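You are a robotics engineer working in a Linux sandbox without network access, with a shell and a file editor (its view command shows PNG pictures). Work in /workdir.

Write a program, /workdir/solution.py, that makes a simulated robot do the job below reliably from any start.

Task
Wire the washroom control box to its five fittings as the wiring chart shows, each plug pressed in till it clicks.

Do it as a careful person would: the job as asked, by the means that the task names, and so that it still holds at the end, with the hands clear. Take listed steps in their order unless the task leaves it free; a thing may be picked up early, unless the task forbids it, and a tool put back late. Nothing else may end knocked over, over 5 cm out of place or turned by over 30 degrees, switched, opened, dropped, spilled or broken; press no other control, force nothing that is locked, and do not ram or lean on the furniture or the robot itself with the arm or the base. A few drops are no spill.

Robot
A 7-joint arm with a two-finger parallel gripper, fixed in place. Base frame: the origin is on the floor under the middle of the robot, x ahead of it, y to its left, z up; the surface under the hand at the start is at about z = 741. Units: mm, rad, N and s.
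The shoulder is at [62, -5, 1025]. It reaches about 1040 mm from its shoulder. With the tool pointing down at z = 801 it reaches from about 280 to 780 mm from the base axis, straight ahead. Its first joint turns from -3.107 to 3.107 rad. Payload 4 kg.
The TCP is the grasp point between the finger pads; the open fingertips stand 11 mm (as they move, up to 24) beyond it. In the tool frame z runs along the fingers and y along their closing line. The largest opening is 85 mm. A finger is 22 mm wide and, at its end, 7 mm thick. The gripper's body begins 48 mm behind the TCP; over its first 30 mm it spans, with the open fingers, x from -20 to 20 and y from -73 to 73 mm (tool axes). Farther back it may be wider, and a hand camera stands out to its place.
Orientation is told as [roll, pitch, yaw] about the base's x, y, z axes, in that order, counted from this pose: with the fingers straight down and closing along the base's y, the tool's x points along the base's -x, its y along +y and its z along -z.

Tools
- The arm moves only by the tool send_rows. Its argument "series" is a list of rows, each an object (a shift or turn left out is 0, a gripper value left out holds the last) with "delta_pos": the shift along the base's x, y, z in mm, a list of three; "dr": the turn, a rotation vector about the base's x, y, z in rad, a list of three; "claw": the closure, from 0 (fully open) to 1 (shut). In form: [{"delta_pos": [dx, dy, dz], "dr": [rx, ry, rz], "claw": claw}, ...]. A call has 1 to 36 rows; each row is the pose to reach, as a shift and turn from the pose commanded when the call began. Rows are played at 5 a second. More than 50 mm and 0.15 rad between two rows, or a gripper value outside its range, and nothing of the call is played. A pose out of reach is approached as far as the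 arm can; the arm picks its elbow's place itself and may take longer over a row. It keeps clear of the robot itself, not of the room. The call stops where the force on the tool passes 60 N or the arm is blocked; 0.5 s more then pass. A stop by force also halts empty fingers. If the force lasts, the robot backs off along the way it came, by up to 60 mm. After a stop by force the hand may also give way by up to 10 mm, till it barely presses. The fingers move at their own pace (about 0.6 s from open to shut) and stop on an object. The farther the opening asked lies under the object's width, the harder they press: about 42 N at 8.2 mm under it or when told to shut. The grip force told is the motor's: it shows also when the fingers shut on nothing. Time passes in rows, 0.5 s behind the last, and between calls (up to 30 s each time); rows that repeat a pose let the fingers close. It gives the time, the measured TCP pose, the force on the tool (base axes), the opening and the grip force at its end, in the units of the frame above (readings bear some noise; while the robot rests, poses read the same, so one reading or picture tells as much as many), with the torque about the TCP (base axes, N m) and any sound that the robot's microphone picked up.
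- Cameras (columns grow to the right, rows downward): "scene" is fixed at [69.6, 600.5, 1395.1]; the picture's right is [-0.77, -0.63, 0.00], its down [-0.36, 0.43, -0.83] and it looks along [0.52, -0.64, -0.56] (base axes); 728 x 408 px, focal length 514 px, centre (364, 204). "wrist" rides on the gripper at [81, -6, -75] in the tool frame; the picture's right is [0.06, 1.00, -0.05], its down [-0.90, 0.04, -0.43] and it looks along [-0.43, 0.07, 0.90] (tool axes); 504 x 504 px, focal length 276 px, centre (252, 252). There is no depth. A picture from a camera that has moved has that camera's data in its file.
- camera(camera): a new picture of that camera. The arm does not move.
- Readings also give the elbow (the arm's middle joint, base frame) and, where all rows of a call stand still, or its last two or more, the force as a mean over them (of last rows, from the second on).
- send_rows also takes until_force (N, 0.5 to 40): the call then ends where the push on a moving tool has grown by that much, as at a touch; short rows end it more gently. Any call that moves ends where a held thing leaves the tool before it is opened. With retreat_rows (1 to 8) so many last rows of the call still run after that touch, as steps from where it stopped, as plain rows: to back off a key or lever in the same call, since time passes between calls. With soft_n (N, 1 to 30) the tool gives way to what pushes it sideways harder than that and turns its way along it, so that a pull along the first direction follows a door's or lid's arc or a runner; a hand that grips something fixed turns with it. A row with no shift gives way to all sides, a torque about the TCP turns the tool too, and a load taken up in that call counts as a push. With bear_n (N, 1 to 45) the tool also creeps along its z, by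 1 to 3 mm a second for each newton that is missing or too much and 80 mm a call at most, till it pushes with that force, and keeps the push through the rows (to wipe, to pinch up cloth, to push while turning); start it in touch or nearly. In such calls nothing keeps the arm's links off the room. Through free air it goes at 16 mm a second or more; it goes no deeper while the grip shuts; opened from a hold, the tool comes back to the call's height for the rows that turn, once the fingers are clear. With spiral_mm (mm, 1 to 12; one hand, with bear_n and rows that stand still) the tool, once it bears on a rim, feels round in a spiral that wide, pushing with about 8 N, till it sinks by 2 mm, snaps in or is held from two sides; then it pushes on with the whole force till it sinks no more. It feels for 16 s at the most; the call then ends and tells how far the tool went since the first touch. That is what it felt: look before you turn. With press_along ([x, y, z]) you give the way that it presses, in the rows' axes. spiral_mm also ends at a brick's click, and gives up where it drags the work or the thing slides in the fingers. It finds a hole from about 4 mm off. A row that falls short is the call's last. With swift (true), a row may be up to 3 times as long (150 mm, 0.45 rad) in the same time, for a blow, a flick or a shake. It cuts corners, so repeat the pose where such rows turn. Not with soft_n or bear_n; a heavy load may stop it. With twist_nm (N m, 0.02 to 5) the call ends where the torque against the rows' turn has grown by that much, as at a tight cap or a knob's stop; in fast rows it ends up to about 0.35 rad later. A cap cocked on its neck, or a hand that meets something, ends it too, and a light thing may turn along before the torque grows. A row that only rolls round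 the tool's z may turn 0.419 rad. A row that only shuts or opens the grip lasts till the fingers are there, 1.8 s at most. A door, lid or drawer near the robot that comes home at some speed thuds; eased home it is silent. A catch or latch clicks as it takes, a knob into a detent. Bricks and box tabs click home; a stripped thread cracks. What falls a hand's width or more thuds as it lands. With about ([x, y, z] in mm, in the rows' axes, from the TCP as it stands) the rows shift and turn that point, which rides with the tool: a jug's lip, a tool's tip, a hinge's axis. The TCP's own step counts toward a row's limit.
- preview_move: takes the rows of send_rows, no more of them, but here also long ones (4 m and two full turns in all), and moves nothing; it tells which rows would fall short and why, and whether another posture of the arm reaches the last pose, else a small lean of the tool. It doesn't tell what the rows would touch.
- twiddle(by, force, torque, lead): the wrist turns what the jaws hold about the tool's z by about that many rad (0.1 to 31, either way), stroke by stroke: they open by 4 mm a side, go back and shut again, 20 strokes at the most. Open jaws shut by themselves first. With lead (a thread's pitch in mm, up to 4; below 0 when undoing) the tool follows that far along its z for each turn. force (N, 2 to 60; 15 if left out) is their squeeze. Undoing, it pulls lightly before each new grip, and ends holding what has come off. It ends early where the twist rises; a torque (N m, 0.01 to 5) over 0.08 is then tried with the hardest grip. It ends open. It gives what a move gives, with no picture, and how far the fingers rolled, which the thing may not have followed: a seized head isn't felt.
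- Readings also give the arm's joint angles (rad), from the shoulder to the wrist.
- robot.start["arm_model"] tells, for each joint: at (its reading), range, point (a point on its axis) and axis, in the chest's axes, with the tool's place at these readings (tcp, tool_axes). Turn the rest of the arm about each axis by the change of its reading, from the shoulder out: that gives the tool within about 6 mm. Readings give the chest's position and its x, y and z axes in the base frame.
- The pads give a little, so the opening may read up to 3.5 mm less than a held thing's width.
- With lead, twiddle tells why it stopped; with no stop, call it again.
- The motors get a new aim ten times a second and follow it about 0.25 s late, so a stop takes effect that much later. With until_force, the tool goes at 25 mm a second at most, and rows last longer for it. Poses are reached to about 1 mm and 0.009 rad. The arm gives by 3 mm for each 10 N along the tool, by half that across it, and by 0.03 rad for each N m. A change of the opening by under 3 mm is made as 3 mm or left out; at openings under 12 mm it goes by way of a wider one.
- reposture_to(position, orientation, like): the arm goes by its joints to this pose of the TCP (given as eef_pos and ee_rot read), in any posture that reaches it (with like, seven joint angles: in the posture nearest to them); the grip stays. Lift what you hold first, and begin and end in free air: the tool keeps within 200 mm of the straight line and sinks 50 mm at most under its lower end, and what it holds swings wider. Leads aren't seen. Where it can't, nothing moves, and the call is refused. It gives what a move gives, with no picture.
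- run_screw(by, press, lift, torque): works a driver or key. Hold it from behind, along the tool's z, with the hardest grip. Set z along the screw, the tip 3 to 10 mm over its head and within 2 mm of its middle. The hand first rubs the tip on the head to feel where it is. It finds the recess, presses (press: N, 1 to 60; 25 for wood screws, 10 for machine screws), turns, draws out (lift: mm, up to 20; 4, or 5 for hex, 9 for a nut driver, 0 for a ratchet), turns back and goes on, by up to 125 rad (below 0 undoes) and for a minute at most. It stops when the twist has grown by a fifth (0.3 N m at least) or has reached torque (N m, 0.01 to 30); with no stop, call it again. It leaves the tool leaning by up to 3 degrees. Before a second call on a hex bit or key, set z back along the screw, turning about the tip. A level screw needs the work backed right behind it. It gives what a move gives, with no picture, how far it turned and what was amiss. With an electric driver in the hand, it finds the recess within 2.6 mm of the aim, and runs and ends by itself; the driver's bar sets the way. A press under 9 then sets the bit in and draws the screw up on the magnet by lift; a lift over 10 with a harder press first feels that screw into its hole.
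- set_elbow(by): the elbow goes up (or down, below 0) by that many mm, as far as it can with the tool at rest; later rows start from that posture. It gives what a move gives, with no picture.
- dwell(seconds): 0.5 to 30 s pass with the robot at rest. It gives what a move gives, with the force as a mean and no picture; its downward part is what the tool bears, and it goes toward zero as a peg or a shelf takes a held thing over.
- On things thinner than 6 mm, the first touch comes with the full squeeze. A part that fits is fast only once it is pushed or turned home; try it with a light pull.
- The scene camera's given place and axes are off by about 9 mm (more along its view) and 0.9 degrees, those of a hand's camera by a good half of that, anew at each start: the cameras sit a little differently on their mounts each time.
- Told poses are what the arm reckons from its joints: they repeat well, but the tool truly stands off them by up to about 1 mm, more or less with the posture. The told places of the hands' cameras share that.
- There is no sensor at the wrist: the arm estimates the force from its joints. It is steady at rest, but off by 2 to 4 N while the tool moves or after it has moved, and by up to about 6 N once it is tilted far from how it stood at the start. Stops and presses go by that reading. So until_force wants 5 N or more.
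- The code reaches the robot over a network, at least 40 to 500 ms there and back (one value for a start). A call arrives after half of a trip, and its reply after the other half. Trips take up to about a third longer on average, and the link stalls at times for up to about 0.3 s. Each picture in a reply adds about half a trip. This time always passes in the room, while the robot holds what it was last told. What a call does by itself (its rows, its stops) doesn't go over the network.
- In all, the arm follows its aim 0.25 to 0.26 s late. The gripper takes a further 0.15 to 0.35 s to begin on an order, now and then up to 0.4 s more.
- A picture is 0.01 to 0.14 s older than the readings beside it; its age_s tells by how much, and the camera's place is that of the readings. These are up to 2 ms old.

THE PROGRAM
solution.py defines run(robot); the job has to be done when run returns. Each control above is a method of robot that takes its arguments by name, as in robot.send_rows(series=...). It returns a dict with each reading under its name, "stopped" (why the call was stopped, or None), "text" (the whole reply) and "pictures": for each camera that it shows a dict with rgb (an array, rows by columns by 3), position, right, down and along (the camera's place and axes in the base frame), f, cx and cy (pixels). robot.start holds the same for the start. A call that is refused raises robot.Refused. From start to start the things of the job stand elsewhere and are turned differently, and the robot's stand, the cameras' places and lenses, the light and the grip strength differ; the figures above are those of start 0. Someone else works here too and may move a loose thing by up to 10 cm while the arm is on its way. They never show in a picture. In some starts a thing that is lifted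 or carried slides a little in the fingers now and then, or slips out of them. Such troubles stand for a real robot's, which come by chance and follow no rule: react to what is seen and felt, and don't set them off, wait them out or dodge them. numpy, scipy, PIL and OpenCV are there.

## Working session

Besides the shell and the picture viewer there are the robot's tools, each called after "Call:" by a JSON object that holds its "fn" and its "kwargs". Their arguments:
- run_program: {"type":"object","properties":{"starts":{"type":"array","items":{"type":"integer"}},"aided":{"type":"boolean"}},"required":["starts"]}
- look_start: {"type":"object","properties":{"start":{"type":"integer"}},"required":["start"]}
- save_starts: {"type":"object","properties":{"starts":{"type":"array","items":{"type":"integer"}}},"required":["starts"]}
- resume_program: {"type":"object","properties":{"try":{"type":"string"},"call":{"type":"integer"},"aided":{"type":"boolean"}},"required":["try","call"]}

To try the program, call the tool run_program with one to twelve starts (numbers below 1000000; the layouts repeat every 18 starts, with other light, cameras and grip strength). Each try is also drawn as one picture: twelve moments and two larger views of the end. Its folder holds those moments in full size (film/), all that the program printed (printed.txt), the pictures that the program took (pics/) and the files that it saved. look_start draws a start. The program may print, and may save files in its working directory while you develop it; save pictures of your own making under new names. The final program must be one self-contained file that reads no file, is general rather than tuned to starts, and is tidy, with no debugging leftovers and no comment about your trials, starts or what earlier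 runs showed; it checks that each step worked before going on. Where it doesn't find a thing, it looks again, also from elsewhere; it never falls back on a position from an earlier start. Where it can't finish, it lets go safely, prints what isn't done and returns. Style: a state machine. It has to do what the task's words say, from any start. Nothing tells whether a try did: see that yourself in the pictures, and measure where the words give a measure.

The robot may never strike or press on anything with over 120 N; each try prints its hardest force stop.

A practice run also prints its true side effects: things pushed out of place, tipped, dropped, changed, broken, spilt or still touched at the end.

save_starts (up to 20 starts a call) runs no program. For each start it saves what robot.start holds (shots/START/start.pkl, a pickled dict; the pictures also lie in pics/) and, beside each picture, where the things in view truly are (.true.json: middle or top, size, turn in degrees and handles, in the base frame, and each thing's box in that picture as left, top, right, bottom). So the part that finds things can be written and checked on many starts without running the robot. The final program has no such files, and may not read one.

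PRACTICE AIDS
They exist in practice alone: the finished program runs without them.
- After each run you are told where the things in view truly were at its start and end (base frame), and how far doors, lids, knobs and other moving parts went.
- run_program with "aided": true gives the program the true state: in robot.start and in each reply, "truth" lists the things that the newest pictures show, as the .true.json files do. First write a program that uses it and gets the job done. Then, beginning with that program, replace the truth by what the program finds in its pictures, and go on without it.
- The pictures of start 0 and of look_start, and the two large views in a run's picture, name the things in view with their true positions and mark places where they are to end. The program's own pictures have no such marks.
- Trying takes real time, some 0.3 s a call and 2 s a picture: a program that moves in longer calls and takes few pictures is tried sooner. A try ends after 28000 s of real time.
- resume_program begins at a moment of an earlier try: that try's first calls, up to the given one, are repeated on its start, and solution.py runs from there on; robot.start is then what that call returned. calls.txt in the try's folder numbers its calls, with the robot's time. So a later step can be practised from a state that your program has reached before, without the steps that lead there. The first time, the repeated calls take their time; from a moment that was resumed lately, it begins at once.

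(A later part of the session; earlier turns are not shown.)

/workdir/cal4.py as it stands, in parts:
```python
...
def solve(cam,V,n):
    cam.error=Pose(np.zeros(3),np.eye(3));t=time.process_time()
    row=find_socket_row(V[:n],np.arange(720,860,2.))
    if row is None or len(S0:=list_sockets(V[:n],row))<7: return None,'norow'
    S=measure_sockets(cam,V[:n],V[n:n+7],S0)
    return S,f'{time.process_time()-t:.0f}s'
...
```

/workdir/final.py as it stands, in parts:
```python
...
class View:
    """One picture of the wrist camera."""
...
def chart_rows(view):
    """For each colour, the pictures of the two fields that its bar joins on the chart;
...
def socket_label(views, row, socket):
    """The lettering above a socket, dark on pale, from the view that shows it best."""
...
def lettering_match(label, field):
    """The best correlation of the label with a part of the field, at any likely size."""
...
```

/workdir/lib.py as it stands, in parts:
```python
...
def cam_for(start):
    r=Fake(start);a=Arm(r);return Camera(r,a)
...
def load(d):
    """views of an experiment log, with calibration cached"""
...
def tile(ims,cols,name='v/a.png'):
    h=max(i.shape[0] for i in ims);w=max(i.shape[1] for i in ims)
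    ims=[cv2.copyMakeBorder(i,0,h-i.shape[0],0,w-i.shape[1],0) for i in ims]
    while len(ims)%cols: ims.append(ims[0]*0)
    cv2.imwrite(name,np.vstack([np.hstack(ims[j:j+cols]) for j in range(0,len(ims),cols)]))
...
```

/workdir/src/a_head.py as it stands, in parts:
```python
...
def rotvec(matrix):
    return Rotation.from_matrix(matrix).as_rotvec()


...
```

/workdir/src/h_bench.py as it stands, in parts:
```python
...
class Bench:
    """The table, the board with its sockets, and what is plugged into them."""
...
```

View /workdir/runs/034_start600021/film.png

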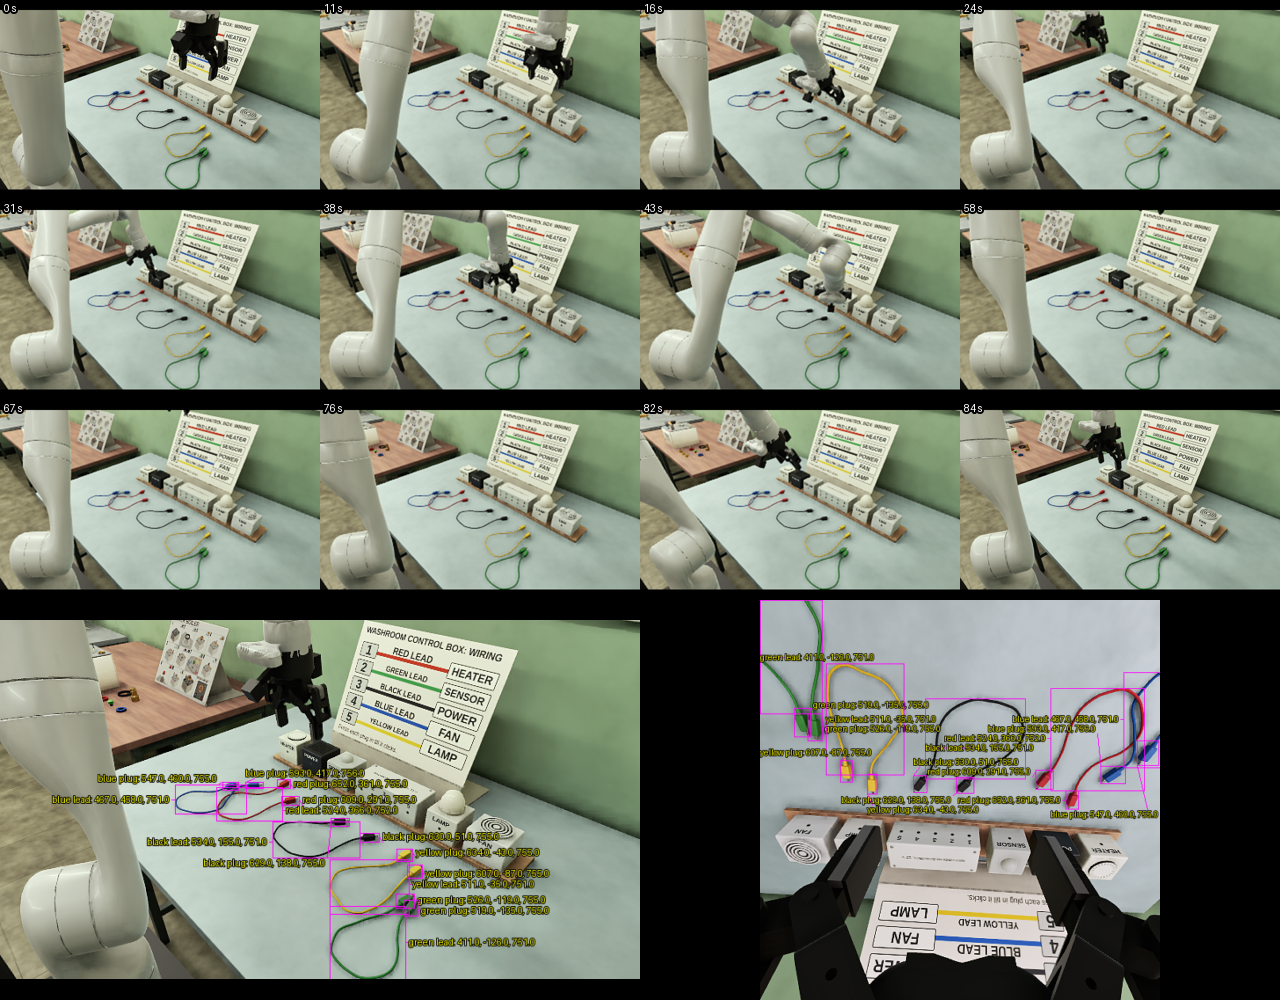

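```bash
cd /workdir && cat src/g_chart.py && sed -n 1,200p src/j_job.py
```

```text
# ---------------------------------------------------------------- the wiring chart

def level_bars(strength):
    """The two ends of each thin, straight, about level bar in a picture of one colour's strength."""
    thin = cv2.morphologyEx(strength, cv2.MORPH_TOPHAT, np.ones((17, 1), np.uint8))
    labels, _ = ndimage.label(thin > 0.4)
    bars = []
    for label in np.flatnonzero(np.bincount(labels.ravel()) > 150)[1:]:
        pixels = np.argwhere(labels == label)[:, ::-1].astype(float)
        if np.ptp(pixels[:, 0]) > 55:
            middle, along = pixels.mean(axis=0), unit(np.array([1, np.polyfit(*pixels.T, 1)[0]]))
            places, aside = ((pixels - middle) @ way for way in (along, along[::-1] * [-1, 1]))
            if aside.std() < 0.022 * np.ptp(places) and along[0] > 0.9:
                bars.append(middle + np.outer([places.min(), places.max()], along))
    return bars


def chart_rows(view):
    """For each colour, the pictures of the two fields that its bar joins on the chart;
    None unless the view shows all five bars."""
    rgb = cv2.GaussianBlur(view.rgb[::-1, ::-1].astype(np.float32), (0, 0), 0.5) + 1
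    middle = rgb[tuple(slice(size // 2 - 40, size // 2 + 90) for size in rgb.shape[:2])].reshape(-1, 3)
    paper = np.median(middle[middle.min(axis=1) >= np.percentile(middle.min(axis=1), 60)], axis=0)
    strengths = colour_strengths(rgb / paper)
    groups = list(itertools.product(*(level_bars(strengths[colour]) for colour in HUES)))
    if not groups:
        return None
    bars = dict(zip(HUES, min(groups, key=lambda group: np.ptp(group, axis=0).sum())))
    order = sorted(bars, key=lambda colour: bars[colour][0, 1])
    to_picture = cv2.getPerspectiveTransform(np.float32([[0, 0], [1, 0], [0, 1], [1, 1]]),
                                             np.float32([*bars[order[0]], *bars[order[-1]]]))

    def field(image, columns, rows):
        places = grid(np.zeros(2), [1, 0], [0, 1], columns, rows)
        return sample(image, cv2.perspectiveTransform(places, to_picture))

    levels = {colour: cv2.perspectiveTransform(bars[colour][None], np.linalg.inv(to_picture))[0, :, 1].mean()
              for colour in order}
    taken = np.array(list(levels.values()))
    pitch = np.diff(taken).min()
    free = [level for level in np.r_[taken - pitch, taken + pitch] if np.abs(taken - level).min() > pitch / 2]
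    darkness = [field(strengths["black"], np.linspace(0, 1, 50), level + pitch * np.linspace(-0.12, 0.12, 7))
                .max(axis=0).mean() for level in free]
    if not 0.2 < pitch < 0.4 or max(darkness) < 0.6:
        return None
    levels["black"] = free[np.argmax(darkness)]
    rows = pitch * np.arange(-0.45, 0.45, 1 / 50)
    return {colour: [field(rgb.mean(axis=2), np.arange(*span, 1 / 240), level + rows)
                     for span in ((-0.35, 0), (1, 1.65))] for colour, level in levels.items()}


def socket_label(views, row, socket):
    """The lettering above a socket, dark on pale, from the view that shows it best."""
    points = grid(socket, -row.R[:, 1], -UP, np.arange(-40, 40.1, 0.5), np.arange(-28, -9, 0.5))
    view = max(views, key=lambda view: sample(view.clear(), view.project(points)).mean() ** 20
               * (socket - view.pose.p) @ row.R[:, 0] / np.sum((socket - view.pose.p) ** 2))
    patch = sample(cv2.GaussianBlur(view.grey, (0, 0), 0.5), view.project(points))
    centre = patch.shape[1] // 2
    patch -= np.median(patch[[0, 1, 2, -3, -2, -1]], axis=0)
    patch *= -np.sign(patch[:, centre - 20:centre + 20].mean())
    ink = patch < 0.45 * patch[:, centre - 20:centre + 20].min()
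    words, _ = ndimage.label(ndimage.maximum_filter1d(ink.any(axis=0), 11))
    columns = np.flatnonzero(words == words[centre])
    lines = np.flatnonzero(ndimage.maximum_filter1d(ink[:, columns].any(axis=1), 5))
    return patch[np.ix_(lines, columns)] if len(lines) else patch


def lettering_match(label, field):
    """The best correlation of the label with a part of the field, at any likely size."""
    best = 0.0
    for height, stretch in itertools.product(range(18, 36), np.linspace(0.84, 1.2, 10)):
        width = int(height * stretch * label.shape[1] / label.shape[0])
        if 0 < width < field.shape[1]:
            match = cv2.matchTemplate(field, cv2.resize(label, (width, height)), cv2.TM_CCOEFF_NORMED)
            best = max(best, match.max())
    return best


def read_chart(view, labels):
    """For each colour, the numbers of the two sockets that the chart gives it; None if the
    view leaves a doubt."""
    rows = chart_rows(view)
    if rows is None:
        return None
    match = np.array([[lettering_match(label, field) for label in labels]
                      for fields in rows.values() for field in fields])
    ends, sockets = linear_sum_assignment(match, maximize=True)
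    if match[ends, sockets].min() < 0.7:
        return None
    return dict(zip(rows, sockets.reshape(-1, 2).tolist()))


# ---------------------------------------------------------------- the job

class State(enum.Enum):
    FIND_SOCKETS = enum.auto()
    READ_CHART = enum.auto()
    FEEL_TABLE = enum.auto()
    CHOOSE = enum.auto()
    INSPECT = enum.auto()
    PICK = enum.auto()
    TAKE_UP = enum.auto()
    UNPLUG = enum.auto()
    LIFT_CLEAR = enum.auto()
    PAY_OUT = enum.auto()
    CARRY = enum.auto()
    INSERT = enum.auto()
    RELEASE = enum.auto()
    LAY_DOWN = enum.auto()
    CHECK = enum.auto()
    LET_GO = enum.auto()
    WITHDRAW = enum.auto()
    REPORT = enum.auto()
    DONE = enum.auto()


class Job:
    """The state machine. Each state is the method of its name, which returns the next state."""

    TRIES = 14          # for each lead
    NOSE_UP = 0.02      # pushing bends the hand nose down by about as much
    LOOSE = 0.95        # a plug that has come out by more is no longer home

    def __init__(self, robot):
        self.robot = robot
        self.arm = Arm(robot)
        self.camera = Camera(robot, self.arm)
        self.bench = self.pilot = None
        self.labels = []                        # the lettering above each socket
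        self.wiring = {}                        # colour: its two sockets
        self.tries = collections.Counter()      # colour: how often it has been gone for
        self.widths = []                        # of the plugs gripped so far
        self.since_click = 0                    # tries since a plug last went home
        self.misses = []                        # tool poses of grasps that came to nothing
        self.doubts = []                        # places from which a plug has seemed to be gone
        self.pressed_at = {}                    # socket: the tool's pose when its plug went home
        self.stood_out = {}                     # socket: how far its plug's body stood out then
        self.overview, self.closeups = [], []
        self.plug = self.socket = self.grasp = None
        self.held = None                        # the plug's pose in the tool frame

    def run(self):
        """Runs the states. After a fault the hand lets go and takes stock; after several, it gives up."""
        state, faults = State.FIND_SOCKETS, 0
        while state is not State.DONE:
            try:
                state = getattr(self, state.name.lower())()
            except Exception as fault:
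                print(f"{state.name} broke off: {fault!r}")
                faults += 1
                state = State.LET_GO if faults < 6 else State.WITHDRAW if faults == 6 else State.REPORT

    # -------- getting to know the bench

    def views_from(self, poses):
        return [self.camera.shoot() for pose in poses if self.arm.swing(pose)]

    def find_sockets(self):
        """Finds the ten sockets from afar, then measures them, and the camera, from near by."""
        aimed, views = self.camera.aimed, []
        for ahead, aside in ((715, 80), (715, 220), (680, -80), (820, 60)):
            views += self.views_from(
                aimed(np.array([ahead, aside + y, 790.0]), 0, dip, distance) for y, dip, distance in
                ((-210, 0.95, 400), (-240, 0.6, 300), (-80, 0.6, 300), (80, 0.6, 300), (240, 0.6, 300),
                 (210, 0.95, 400)))
            row = find_socket_row(views, np.arange(720, 860, 2.0))
            if row is None or len(rough := list_sockets(views, row)) < 7:
                continue
            near = self.views_from(
                aimed(rough[0] + share * (rough[-1] - rough[0]), rotvec(row.R)[2] + turn, dip, 230)
                for share, turn, dip in ((0.16, 0, 0.55), (0.32, -0.6, 0.7), (0.58, -0.6, 0.45), (0.58, 0, 0.78),
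                                         (0.58, 0.6, 0.45), (0.7, 0.6, 0.7), (0.83, 0, 0.55)))
            sockets = measure_sockets(self.camera, views, near, rough)
            views += near
            if sockets is not None:
                self.bench = Bench(sockets)
                self.pilot = Pilot(self.arm, self.camera, self.bench)
                self.labels = [socket_label(views, self.bench.row, socket) for socket in sockets]
                return State.READ_CHART
        return State.WITHDRAW

    def read_chart(self):
        for aside, distance in ((0, 440), (-90, 400), (90, 400), (0, 360), (0, 520)):
            middle = self.bench.row.out([230, aside - 20, 230])
            for scene in self.pilot.look(middle, [(0, dip, distance) for dip in (0.5, 0.58, 0.66)]):
                self.wiring = read_chart(scene, self.labels) or {}
                if self.wiring:
                    return State.FEEL_TABLE
        return State.WITHDRAW

    def survey(self, back=120, turn=0.0):
        """Takes new pictures of all the table in front of the board."""
        frame = self.bench.frame
        sweep = np.linspace(-330, 330, 4) * (1 if frame.into(self.arm.pose.p)[1] < 0 else -1)
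        choices = [(turn, 1.2, 350), (turn, 1.05, 380), (0, 1.35, 350), (0, 0.9, 420)]
        self.overview = [scene for y in sweep for scene in self.pilot.look(frame.out([-back, y, 0]), choices)]

    def feel_table(self):
        """Touches a bare spot with the fingertips, till two touches agree on the table's height."""
        arm, bench = self.arm, self.bench
        self.survey()
        places, room = free_places(self.overview, bench, bench.row.R[:, 1])
        merit = np.minimum(room, 45) - 0.05 * np.linalg.norm(places - bench.frame.out([-130, 0, 0]), axis=1)
        arm.grip(15)
        for place in places[np.argsort(-merit)[:60:20]]:
            down, heights = jaws_at(Pose(place, bench.row.R), 0, 0, 0.25, 0, 15), []
            if not self.pilot.travel(down.shifted(18 * UP)):
                continue
            while len(heights) < 5 and arm.move(down.shifted(-15 * UP), step=1, until_force=6):
                heights.append(arm.pose.out([11, 0, tip_reach(15)])[2])
                arm.move(arm.aim.shifted(4 * UP))
                if len(heights) > 1 and np.ptp(heights[-2:]) < 1:
                    bench.table = heights[-2]
                    return State.CHOOSE
        return State.WITHDRAW

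    # -------- one plug

    def wanted(self):
        """For each lead that is not done, its empty sockets."""
        return {colour: empty for colour, sockets in self.wiring.items()
                if (empty := [k for k in sockets if k not in self.bench.seated])}

    def hopeful(self):
        """The same for those leads only that have tries left."""
        return {colour: empty for colour, empty in self.wanted().items() if self.tries[colour] < self.TRIES}

    def loose_plugs(self, scenes, colour, around=None):
        found = find_plugs(scenes, colour, self.bench.frame, self.bench.half, around)
        homes = [self.bench.home(k).p for k in self.bench.seated]
        return [plug for _, plug in found if all(np.linalg.norm(plug.pose.p - home) > 20 for home in homes)]

    def choose(self):
        """Looks over the table and settles which plug goes into which socket next."""
        wanted = self.hopeful()
        if self.arm.heard("pop") or not wanted:
            return State.CHECK
        begun = {colour: sockets for colour, sockets in wanted.items() if len(sockets) == 1}
        if begun and self.since_click >= 4:
            return self.lay_anew(next(iter(begun)))
        wanted = begun or wanted
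        for outlook in ((120, 0.0), (60, 0.5), (230, -0.5)):
            if not self.overview:
                self.survey(*outlook)
            loose = {colour: plugs[:len(sockets)] for colour, sockets in wanted.items()
                     if (plugs := self.loose_plugs(self.overview, colour))}
            if not self.bench.length and (whole := [plugs for plugs in loose.values() if len(plugs) == 2]):
                self.bench.length = lead_length(whole, self.overview, self.bench.table)
            if loose and self.bench.length:
                least = min(self.tries[colour] // 4 for colour in loose)
                first = {colour: loose[colour] for colour in loose if self.tries[colour] // 4 == least}
                self.plug = choose_plug(first, wanted, self.misses, self.overview, self.bench)
                self.socket = wanted[self.plug.colour][0]
                return State.INSPECT
            self.overview = []
        if begun:
            return self.lay_anew(next(iter(begun)))
        self.tries.update(dict.fromkeys(wanted, self.TRIES // 2))
        return State.CHECK

    def start_over(self):
        self.overview = []
        return State.CHOOSE

    def lay_anew(self, colour):
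        """A lead's second plug cannot be taken where it lies, so its first one has to come out."""
        self.socket, = self.bench.seated.intersection(self.wiring[colour])
        self.plug = Plug(colour, self.bench.home(self.socket), self.bench.half)
        return State.UNPLUG

    def measure_plug(self, guess):
        """Fits the plug to the close-ups and tells if they show it. One that seems to lie
        level, or to rest on the table, is taken to do so."""
        likeness, plug = settle_plug(guess, self.closeups)
        slope, roll = plug.slope * (abs(plug.slope) > 0.03), plug.roll * (abs(plug.roll) > 0.12)
        axes = pointing(plug.yaw, slope) @ rot([roll, 0, 0])
        self.plug = Plug(plug.colour, Pose(plug.pose.p, axes), self.bench.half)
        gap = plug.pose.p[2] - self.plug.extent(UP) - self.bench.table
        if gap < 3:
            self.plug = self.plug.at(self.plug.pose.shifted(-gap * UP))
        return likeness > 0.55

    def plan_grasp(self):
        """The best grasp that the arm can make and that has not just failed, or None."""
        def repeats(tool):
            return sum(np.linalg.norm(tool.p - miss.p) < 12 and abs(tool.R[:, 1] @ miss.R[:, 1]) > 0.95
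                       for miss in self.misses)

        upright = Pose(self.plug.pose.p, pointing(self.plug.yaw, self.plug.slope))
        ranked = rank_grasps(self.plug, self.closeups, self.bench)
        for _, grasp in sorted(ranked, key=lambda pair: pair[0] + 10 * repeats(pair[1].tool)):
```

```bash
cd /workdir && cat src/a_head.py src/c_cam.py src/d_sock.py; cat cal4.py; cat lib.py; cat p.py
```

```text
"""Wires the washroom control box to its five fittings as the wiring chart shows.

The wrist camera finds the sockets, and the chart is read by matching its fields to their labels.
Then, lead by lead: one plug is picked up, the lead is lifted out from among the others and laid
down in the open, and each plug in turn is pressed in till it is heard to click. At the end every
socket is looked at. The state machine is the class Job. Units are mm, rad and N.
"""
import collections
import enum
import functools
import itertools

import cv2
import numpy as np
from scipy import ndimage
from scipy.optimize import least_squares, linear_sum_assignment
from scipy.spatial import cKDTree
from scipy.spatial.transform import Rotation

UP = np.array([0.0, 0.0, 1.0])
TOOL_DOWN = np.diag([-1.0, 1.0, -1.0])


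# ---------------------------------------------------------------- geometry

def rot(vector):
    return Rotation.from_rotvec(vector).as_matrix()


def rotvec(matrix):
    return Rotation.from_matrix(matrix).as_rotvec()


def unit(vector):
    return vector / np.linalg.norm(vector, axis=-1, keepdims=True)


def wrap(angle):
    return (angle + np.pi) % (2 * np.pi) - np.pi


def heading(yaw):
    return np.array([np.cos(yaw), np.sin(yaw), 0.0])


def pointing(yaw, slope):
    """Axes whose x points along `yaw` and rises by `slope`, and whose y is level."""
    return rot(yaw * UP) @ rot([0.0, -slope, 0.0])


def tool_axes(yaw, lean):
    """The tool's axes when the fingers point down and, by `lean`, ahead along `yaw`."""
    return pointing(yaw, lean) @ TOOL_DOWN


class Pose:
    """A frame: its origin p and its axes as the columns of R."""

    def __init__(self, p, R):
        self.p, self.R = np.array(p, float), np.array(R, float)

    def __matmul__(self, other):
        return Pose(self.out(other.p), self.R @ other.R)

    def out(self, points):
        return np.asarray(points, float) @ self.R.T + self.p

    def into(self, points):
        return (np.asarray(points, float) - self.p) @ self.R

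    def inverse(self):
        return Pose(-self.p @ self.R, self.R.T)

    def shifted(self, by):
        return Pose(self.p + by, self.R)

    def distance(self, other):
        """How far apart two poses are, with a turn of 1 rad counted as 100 mm."""
        return np.linalg.norm(self.p - other.p) + 100 * np.linalg.norm(rotvec(self.R @ other.R.T))


# ---------------------------------------------------------------- the hand camera

def tip_reach(opening):
    """How far the fingertips stand beyond the TCP at this opening."""
    return np.sqrt(57.2 ** 2 - (opening / 2 - 4.9) ** 2) - 32.1


def gripper_boxes(opening):
    """The gripper as boxes in the tool frame, each given by its low and its high corner."""
    gap, tip = opening / 2, tip_reach(opening)
    half = np.array([((-11, gap, tip - 65), (11, gap + 8, tip)),
                     ((-8, gap, tip - 60), (8, gap + 15, tip - 8)),
                     ((-18, gap + 2, -75), (18, gap + 32, tip - 40)),
                     ((-18, 0, -90), (18, 62, -55)),
                     ((-38, 0, -110), (38, 45, -60))])
    return np.vstack([half, np.sort(half * [1, -1, 1], axis=1)])


def box_corners(low, high):
    return np.array(list(itertools.product(*zip(low, high))), float)


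class Camera:
    """The wrist camera. `error` is the true camera frame within the told one."""

    def __init__(self, robot, arm):
        self.robot, self.arm = robot, arm
        self.error = Pose(np.zeros(3), np.eye(3))
        self.mount = arm.pose.inverse() @ View(self, robot.start["pictures"]["wrist"], 85).told

    def shoot(self):
        picture = self.robot.camera(camera="wrist")["pictures"]["wrist"]
        return View(self, picture, self.arm.opening)

    def aimed(self, point, yaw, dip, distance):
        """The tool's pose from which the camera looks at the point, `dip` below level."""
        along = self.mount.R[:, 2]
        axes = tool_axes(yaw, np.pi / 2 - dip - np.arctan2(-along[0], along[2]))
        return Pose(point - axes @ (along * distance + self.mount.p), axes)


class View:
    """One picture of the wrist camera."""

    def __init__(self, camera, picture, opening):
        self.camera, self.opening = camera, opening
        self.rgb = np.asarray(picture["rgb"], np.uint8)
        self.told = Pose(picture["position"],
                         np.transpose([picture[key] for key in ("right", "down", "along")]))
        self.f = picture["f"]
        self.centre = np.array([picture["cx"], picture["cy"]]) - 0.5

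    @property
    def pose(self):
        return self.told @ self.camera.error

    @property
    def tool(self):
        return self.told @ self.camera.mount.inverse()

    @property
    def grey(self):
        return self.rgb.astype(np.float32).mean(axis=2)

    def project(self, points):
        local = self.pose.into(points)
        return self.centre + self.f * local[..., :2] / np.maximum(local[..., 2:], 1.0)

    def rays(self, pixels):
        flat = (np.asarray(pixels, float) - self.centre) / self.f
        return unit(np.concatenate([flat, np.ones_like(flat[..., :1])], -1)) @ self.pose.R.T

    def on_level(self, pixels, height):
        rays, origin = self.rays(pixels), self.pose.p
        return origin + rays * ((height - origin[2]) / np.minimum(rays[..., 2:], -1e-3))

    def paint(self, mask, points, value=1):
        """Fills the outline of a convex body, given by its corners."""
        pixels = np.clip(self.project(points), -4000, 4000)
        cv2.fillConvexPoly(mask, cv2.convexHull(np.round(pixels * 8).astype(np.int32)),
                           value, shift=3)

    def clear(self, margin=3.0):
        """1 where the hand does not hide the room, else 0."""
        mask = np.ones(self.rgb.shape[:2], np.uint8)
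        for low, high in gripper_boxes(self.opening):
            self.paint(mask, self.tool.out(box_corners(low - margin, high + margin)), 0)
        return mask


def sample(image, pixels):
    """The image at a two-dimensional array of pixel places; 0 outside it."""
    places = np.clip(pixels, -99, 9999).astype(np.float32)
    return cv2.remap(image.astype(np.float32), places[..., 0], places[..., 1], cv2.INTER_LINEAR)


def grid(origin, across, down, columns, rows):
    return origin + np.multiply.outer(rows, down)[:, None] + np.multiply.outer(columns, across)


# ---------------------------------------------------------------- sockets

def dark_spots(view):
    """Pixels of small dark spots that stand alone on an even, pale ground."""
    grey, clear = view.grey, view.clear(6)
    circle = np.array([heading(angle)[:2] for angle in np.arange(16) * np.pi / 8])
    spots = []
    for size in (4.0, 2.8, 2.0, 1.4):
        smooth = cv2.GaussianBlur(grey, (0, 0), size)
        depth = 1 - smooth / (cv2.GaussianBlur(grey, (0, 0), 2 * size) + 8)
        peaks = (depth == ndimage.maximum_filter(depth, 5)) & (depth > 0.15) & (clear > 0)
        pixels = np.argwhere(peaks)[:, ::-1].astype(float)[:20000]
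        if not len(pixels):
            continue
        calm = cv2.GaussianBlur(grey, (0, 0), 0.7)
        ring = sample(calm, pixels[:, None] + circle * (2.3 * size + 1.5))
        core = sample(calm, pixels[:, None] + circle * 0.5 * size).mean(axis=1)
        alone = (ring.min(1) > 0.75 * ring.max(1)) & (core < 0.62 * ring.min(1) - 8)
        for pixel in pixels[alone]:
            if all(np.linalg.norm(pixel - other) > 5 for other in spots):
                spots.append(pixel)
    return np.array(spots).reshape(-1, 2)


def find_socket_row(views, heights):
    """The level line along which dark spots of several views meet, as a frame with x into
    the faces and y along the row; None if there is none."""
    spots = [dark_spots(view) for view in views]
    owner = np.concatenate([np.full(len(found), k) for k, found in enumerate(spots)])
    best, row = 5.0, None
    for height in heights if len(owner) else ():
        points = np.vstack([view.on_level(found, height) for view, found in zip(views, spots)])
        pairs = cKDTree(points).query_pairs(8.0, output_type="ndarray")
        pairs = pairs[owner[pairs[:, 0]] != owner[pairs[:, 1]]]
        if len(pairs) < 6:
            continue
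        weight = np.exp(-np.sum((points[pairs[:, 0]] - points[pairs[:, 1]]) ** 2, 1) / 40)
        middles = points[pairs].mean(axis=1)
        for yaw in np.arange(-0.7, 0.7, 0.01):
            depth = middles @ heading(yaw)
            near = np.abs(depth[:, None] - depth) < 5
            votes = near @ weight
            members = middles[near[votes.argmax()]]
            if votes.max() > best and np.ptp(members[:, 1]) > 200:
                best, row = votes.max(), members
    return None if row is None else row_frame(row)


def row_frame(points):
    slope = np.polyfit(points[:, 1], points[:, 0], 1)[0]
    return Pose(points.mean(axis=0), rot(-np.arctan(slope) * UP))


def socket_likeness(view, row, origin, half_width, half_height, step):
    """How well a bore in a metal ring explains the picture, over a patch of the row's plane.
    Returns the patch's points and a score from 0 to 1 for each."""
    reach = int(round(7.0 / step))
    columns, rows = (np.arange(-count, count + 1) * step for count in
                     (int(half_width / step) + reach, int(half_height / step) + reach))
    points = grid(origin, row.R[:, 1], UP, columns, rows)
    pixels = view.project(points)
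    patch = sample(view.grey, pixels).astype(float)
    radius = np.hypot(*np.mgrid[-reach:reach + 1, -reach:reach + 1]) * step
    inside = radius <= 7.0
    blur = 0.8 * np.clip(view.pose.into(origin)[2], 100, 350) / view.f
    ring, bore = (1 / (1 + np.exp(1.7 * (radius[inside] - edge) / blur)) for edge in (3.7, 2.8))
    basis, triangle = np.linalg.qr(np.transpose([np.ones_like(ring), ring, bore]))
    parts = []
    for column in (basis * np.sign(np.diag(triangle))).T:
        kernel = np.zeros(radius.shape)
        kernel[inside] = column
        parts.append(cv2.filter2D(patch, -1, kernel))
    spread = cv2.filter2D(patch ** 2, -1, inside.astype(float)) - parts[0] ** 2
    on_pale = np.minimum(parts[1], 0) ** 2 + np.minimum(parts[2], 0) ** 2
    on_dark = np.maximum(0.45 * parts[1] - 0.89 * parts[2], 0) ** 2
    score = np.maximum(on_pale, on_dark) / (spread + 6.0 * inside.sum())
    seen = ndimage.minimum_filter(sample(view.clear(1.5), pixels), int(10 / step)) > 0.99
    keep = (slice(reach, -reach),) * 2
    return points[keep], np.where(seen, score, np.nan)[keep]


def list_sockets(views, row):
    """Rough places of all sockets along the row, from left to right."""
    profiles = []
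    for view in views:
        points, score = socket_likeness(view, row, row.p, 600, 5, 0.5)
        line = points[len(points) // 2]
        near = np.linalg.norm(line - view.pose.p, axis=1) < 450
        profiles.append(ndimage.maximum_filter1d(np.nan_to_num(score).max(axis=0) * near, 9))
    profile = ndimage.gaussian_filter1d(np.sort(profiles, axis=0)[-2:].mean(axis=0), 4)
    peaks = np.flatnonzero((profile == ndimage.maximum_filter1d(profile, 91)) & (profile > 0.45))
    return line[np.sort(peaks[np.argsort(-profile[peaks])[:10]])[::-1]]


def spot_socket(view, row, guess, reach):
    """Where the view shows the socket near `guess`, as a point of the row's plane, or None."""
    points, score = socket_likeness(view, row, guess, reach, reach, 0.25)
    if not np.nan_to_num(score).max() > 0.5:
        return None
    i, j = np.unravel_index(np.nanargmax(score), score.shape)
    around = np.pad(score, 1, constant_values=np.nan)[i:i + 3, j:j + 3]
    if np.isnan(around).any():
        return None
    up, left = (0.125 * (a - c) / min(a - 2 * b + c, -1e-9) for a, b, c in (around[:, 1], around[1]))
    return points[i, j] + up * UP + left * row.R[:, 1]


def calibrate(camera, views, sockets, reaches):
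    """Adjusts the camera's mounting error and the sockets' places to their sightings within each of
    the reaches in turn. Returns the places, and for each view which of them it agrees with."""
    agree = np.zeros((len(views), len(sockets)), bool)
    for reach in reaches:
        row = row_frame(sockets)
        sightings = [(v, s, view.project(point))
                     for v, view in enumerate(views) for s, socket in enumerate(sockets)
                     if unit(socket - view.pose.p) @ row.R[:, 0] > 0.4
                     and (point := spot_socket(view, row, socket, reach)) is not None]
        if len(sightings) < 2 * len(sockets):
            return sockets, agree
        by, of, pixels = (np.array(column) for column in zip(*sightings))
        origins = np.array([view.told.p for view in views])[by]
        axes = np.array([view.told.R for view in views])[by]

        def misfit(x):
            error = Pose(x[:3], rot(x[3:6] / 300))
            places, sway = np.split(x[6:].reshape(-1, 3), [len(sockets)])
            local = error.into(np.einsum("ni,nij->nj", places[of] - origins - sway[by], axes))
            seen = views[0].centre + views[0].f * local[:, :2] / local[:, 2:]
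            return np.r_[(seen - pixels).ravel() / 0.25, sway.ravel() / 0.4, x[:6] / 4]

        fit = least_squares(misfit, np.r_[np.zeros(6), sockets.ravel(), np.zeros(3 * len(views))],
                            loss="soft_l1", f_scale=2.0, max_nfev=60)
        camera.error = Pose(fit.x[:3], rot(fit.x[3:6] / 300))
        sockets = fit.x[6:6 + sockets.size].reshape(-1, 3)
    agree[by, of] = np.linalg.norm(fit.fun[:pixels.size].reshape(-1, 2), axis=1) < 5
    return sockets, agree


def measure_sockets(camera, far, near, rough):
    """The exact places of the ten sockets, or None. First the camera is fitted to the rough places,
    at several distances till the near views from all sides agree; then the sockets are listed anew."""
    views, ahead = near + far, row_frame(rough).R[:, 0]
    for farther in (0, -15, 15, -30, 30):
        camera.error = Pose(np.zeros(3), np.eye(3))
        sockets, agree = calibrate(camera, views, rough + farther * (ahead - 0.6 * UP), (14.0, 8.0, 3.0))
        sure = sockets[agree.sum(axis=0) >= 4]
        if len(sure) < 5 or agree[:len(near)].any(axis=1).sum() < max(len(near) - 1, 4):
            continue
        if len(sockets := list_sockets(views, row_frame(sure))) == 10:
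            sockets, agree = calibrate(camera, views, sockets, (5.0, 3.0))
            if agree.sum(axis=0).min() >= 2 and np.abs(row_frame(sockets).into(sockets)[:, [0, 2]]).max() < 3:
                return sockets
    return None

from cal1 import *
WANT={'red':[3,0],'green':[4,2],'black':[5,1],'blue':[6,9],'yellow':[7,8]}
def solve(cam,V,n):
    cam.error=Pose(np.zeros(3),np.eye(3));t=time.process_time()
    row=find_socket_row(V[:n],np.arange(720,860,2.))
    if row is None or len(S0:=list_sockets(V[:n],row))<7: return None,'norow'
    S=measure_sockets(cam,V[:n],V[n:n+7],S0)
    return S,f'{time.process_time()-t:.0f}s'
def one(d):
    n=6 if d[5:8]>='022' else 5
    cam,V=views(d);S,t=solve(cam,V,n)
    if S is None: return d+' FAIL '+t
    e=cam.error;b=Bench(S);L=[socket_label(V[:n+7],b.row,s) for s in S];rows=chart_rows(V[n+7]);c='norows'
    if os.path.exists(d+'/cal.pkl'): t+=f" d{np.abs(pickle.load(open(d+'/cal.pkl','rb'))[0]-S).max():.1f}"
    if rows:
        m=np.array([[lettering_match(l,f) for l in L] for fs in rows.values() for f in fs]);i,s=linear_sum_assignment(m,maximize=True)
        c=f'{m[i,s].min():.2f}'+('' if dict(zip(rows,s.reshape(-1,2).tolist()))==WANT else ' WRONG')
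    rng=np.random.default_rng(int(d.split('start')[1]))
    E=Pose([*rng.uniform(-13,13,2),rng.choice([-1,1])*rng.uniform(18,30)],rot(np.radians(rng.uniform(-1.2,1.2,3))))
    for v in V: v.told=v.told@e@E.inverse()
    cam.mount=cam.mount@e@E.inverse()
    S2,t2=solve(cam,V,n)
    return f"{d.split('start')[1]} {t} {c}|{t2} "+('FAIL' if S2 is None else f'{np.abs(S2-S).max():.1f}')
if __name__=='__main__':
    print('; '.join(Pool(2).map(one,dirs())))
import glob,pickle,numpy as np
np.set_printoptions(precision=2,suppress=True,linewidth=200)
exec(''.join(open(f).read() for f in sorted(glob.glob('/workdir/src/*.py'))))
class Fake:
    def __init__(s,start): s.start=start
def cam_for(start):
    r=Fake(start);a=Arm(r);return Camera(r,a)
import os
def load(d):
    """views of an experiment log, with calibration cached"""
    start,log=pickle.load(open(d+'/log.pkl','rb'));cam=cam_for(start)
    if 'rgb' not in log[0][1]:
        F=sorted(glob.glob(d+'/pics/*_wrist.png'),key=lambda f:int(f.split('/')[-1].split('_')[0]))[1:]
        if len(F)!=len(log): print('pics',len(F),'log',len(log))
        log=log[:len(F)]
        for f,l in zip(F,log): l[1]['rgb']=cv2.imread(f)[...,::-1]
    V=[View(cam,p,r['gripper_width']) for t,p,r in log]
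    for v,(t,p,r) in zip(V,log): v.tag=t;v.truth=r.get('truth')
    if not os.path.exists(d+'/cal.pkl'):
        W=[v for v in V if v.tag=='wide'];row=find_socket_row(W,np.arange(720,860,2.));S=list_sockets(W,row)
        S,n=calibrate(cam,[v for v in V if v.tag in('wide','near')],row,S)
        pickle.dump((S,cam.error.p,cam.error.R),open(d+'/cal.pkl','wb'))
    S,p,R=pickle.load(open(d+'/cal.pkl','rb'));cam.error=Pose(p,R)
    z=float(np.median([t['foot_top_z'][0] for t in start['truth'] if 'plug' in t['name']])) if 'truth' in start else S[0,2]-48
    if os.path.exists(d+'/table.pkl'): z,cam.half=pickle.load(open(d+'/table.pkl','rb'))
    return cam,V,S,z
def tile(ims,cols,name='v/a.png'):
    h=max(i.shape[0] for i in ims);w=max(i.shape[1] for i in ims)
    ims=[cv2.copyMakeBorder(i,0,h-i.shape[0],0,w-i.shape[1],0) for i in ims]
    while len(ims)%cols: ims.append(ims[0]*0)
    cv2.imwrite(name,np.vstack([np.hstack(ims[j:j+cols]) for j in range(0,len(ims),cols)]))
def crop(v,p,mm=40,size=300,pts=(),text='',img=None):
    c=v.project(p);s=size/(2*mm*v.f/v.pose.into(p)[2])
    M=np.array([[-s,0,size/2+s*c[0]],[0,-s,size/2+s*c[1]]])
    im=cv2.warpAffine(v.rgb[...,::-1].copy() if img is None else img,M,(size,size),flags=cv2.INTER_CUBIC)
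    for P,col in pts:
        for q in v.project(np.reshape(P,(-1,3)))@M[:,:2].T+M[:,2]: cv2.circle(im,(int(round(q[0])),int(round(q[1]))),1,col,-1)
    for i,t in enumerate(text.split('\n')): cv2.putText(im,t,(3,12+13*i),0,.4,(255,0,255),1)
    return im

def bench_for(cam,S,z):
    b=Bench(S);b.table=z;b.half=getattr(cam,'half',7.2);return b
import sys,glob,cv2,numpy as np
# p.py rundir cols scale idx,idx,a-b [y0,y1,x0,x1]
d,cols,sc=sys.argv[1],int(sys.argv[2]),float(sys.argv[3])
d=d if '/' in d else sorted(glob.glob(f'runs/*_start{d}'))[-1]
F=sorted(glob.glob(d+'/pics/*_wrist.png'),key=lambda f:int(f.split('/')[-1].split('_')[0]))[1:]
I=[i for t in sys.argv[4].split(',') for i in range(int(t.split('-')[0]),int(t.split('-')[-1])+1)]
ims=[]
for i in I:
    im=cv2.imread(F[i])[::-1,::-1]
    if len(sys.argv)>5:
        a=list(map(int,sys.argv[5].split(',')));im=im[a[0]:a[1],a[2]:a[3]]
    im=cv2.resize(im,None,fx=sc,fy=sc,interpolation=cv2.INTER_CUBIC if sc>1 else cv2.INTER_AREA);cv2.putText(im,f'{i}',(3,14),0,.5,(255,0,255),1);ims.append(im)
while len(ims)%cols: ims.append(ims[0]*0)
cv2.imwrite('v/a.png',np.vstack([np.hstack(ims[j:j+cols]) for j in range(0,len(ims),cols)]))
```

```bash
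cd /workdir && cat cal1.py; python3 p.py 600021 3 0.8 13-17
```

```text
from gap1 import *
import time
def views(d):
    F=sorted(glob.glob(d+'/pics/*_wrist.png'),key=lambda f:int(f.split('/')[-1].split('_')[0]))[1:]
    cam=cam_for(start0)
    return cam,[View(cam,dict(json.load(open(f[:-3]+'json')),rgb=cv2.imread(f)[...,::-1]),85) for f in F[:14]]
def dirs():
    D={}
    for d in sorted(glob.glob('runs/*_start*')):
        if os.path.exists(d+'/solution.py') and '(7, 0.6, 0.7), (8, 0, 0.55)' in open(d+'/solution.py').read() and len(glob.glob(d+'/pics/*_wrist.png'))>16: D[d.split('start')[1]]=d
    return list(D.values())
def one(d):
    cam,V=views(d)
    row=find_socket_row(V[:6],np.arange(720,860,2.));S0=list_sockets(V[:6],row);out=[]
    for off in (0,-12,12):
        cam.error=Pose(np.zeros(3),np.eye(3));sh=row.R@[off,0,-0.68*off]
        S,n=calibrate(cam,V[:13],row,S0+sh);out.append((n.sum(),S,cam.error))
    n,S,e=max(out,key=lambda o:o[0])
    return f"{d[5:]} n {[int(o[0]) for o in out]} first guess off {(S0-S).mean(0)@row.R} err {e.p} {np.degrees(rotvec(e.R))}"
if __name__=='__main__':
    np.set_printoptions(precision=1)
    D=dirs();print(len(D))
    for s in Pool(2).map(one,D): print(s)
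```

View /workdir/v/a.png

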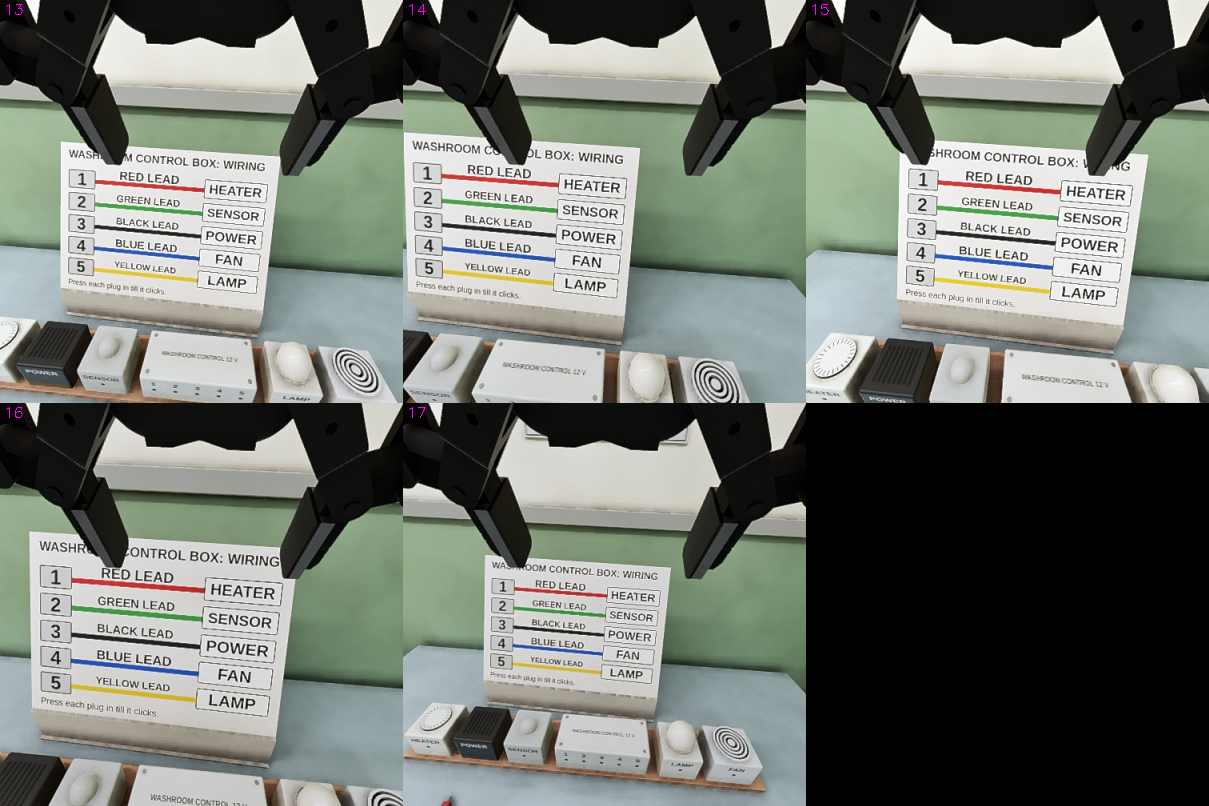

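```bash
cd /workdir && cat > ch1.py <<'E'
from cal4 import *
import sys
def allviews(d,n=18):
    F=sorted(glob.glob(d+'/pics/*_wrist.png'),key=lambda f:int(f.split('/')[-1].split('_')[0]))[1:]
    cam=cam_for(start0)
    return cam,[View(cam,dict(json.load(open(f[:-3]+'json')),rgb=cv2.imread(f)[...,::-1]),85) for f in F[:n]]
if __name__=='__main__':
    d=sys.argv[1]
    cam,V=allviews(d);S,t=solve(cam,V,6);print(S,t,cam.error.p,np.degrees(rotvec(cam.error.R)))
    b=Bench(S);L=[socket_label(V[:13],b.row,s) for s in S]
    print([l.shape for l in L])
    ims=[cv2.resize(np.clip(200+l,0,255).astype(np.uint8),None,fx=2.5,fy=2.5) for l in L]
    tile(ims,3)
    for v in V[13:]:
        rows=chart_rows(v)
        if rows is None: print('no rows');continue
        m=np.array([[lettering_match(l,f) for l in L] for fs in rows.values() for f in fs]);i,s=linear_sum_assignment(m,maximize=True)
        print(list(rows),s,m[i,s])
E
python3 ch1.py runs/034_start600021
```

```text
[[ 739.21  436.9   794.13]
 [ 735.1   336.85  794.1 ]
 [ 731.01  237.86  793.92]
 [ 727.48  152.21  793.91]
 [ 726.    117.03  793.93]
 [ 724.67   81.87  793.9 ]
 [ 723.18   46.69  793.91]
 [ 721.74   11.53  793.91]
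 [ 718.36  -73.07  793.77]
 [ 714.19 -176.05  793.69]] 8s [-1.35 -1.64 -3.63] [-0.47  0.45  0.39]
[(25, 126), (25, 115), (24, 126), (24, 24), (24, 24), (24, 24), (24, 25), (24, 25), (24, 90), (24, 65)]
['red', 'green', 'blue', 'yellow', 'black'] [3 0 4 2 6 9 7 8 5 1] [0.98 0.94 0.98 0.94 0.98 0.96 0.98 0.96 0.97 0.93]
['red', 'green', 'blue', 'yellow', 'black'] [3 0 4 2 6 9 7 8 5 1] [0.98 0.94 0.98 0.94 0.98 0.95 0.98 0.95 0.97 0.92]
['red', 'green', 'blue', 'yellow', 'black'] [3 0 4 2 6 9 7 8 5 1] [0.98 0.96 0.97 0.97 0.97 0.95 0.97 0.94 0.96 0.93]
['red', 'green', 'blue', 'yellow', 'black'] [3 0 4 2 6 9 7 8 5 1] [0.97 0.94 0.96 0.94 0.96 0.93 0.98 0.94 0.95 0.91]
['red', 'green', 'blue', 'yellow', 'black'] [3 0 4 2 6 9 7 8 5 1] [0.99 0.94 0.98 0.93 0.98 0.95 0.98 0.97 0.97 0.9 ]
```

View /workdir/v/a.png

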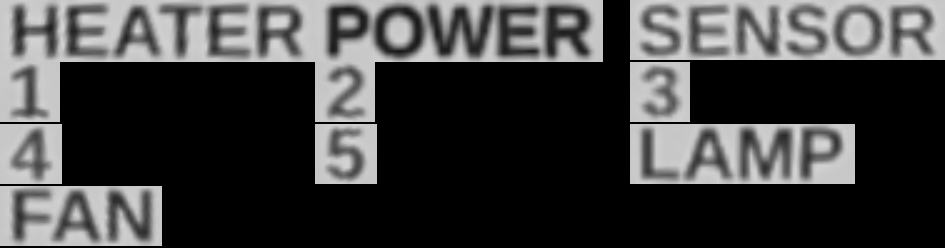

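Call:
{"fn": "save_starts", "kwargs": {"starts": [600021]}}

```text
shots/600021: start.pkl, pics/000_scene.true.json, pics/000_wrist.true.json
```

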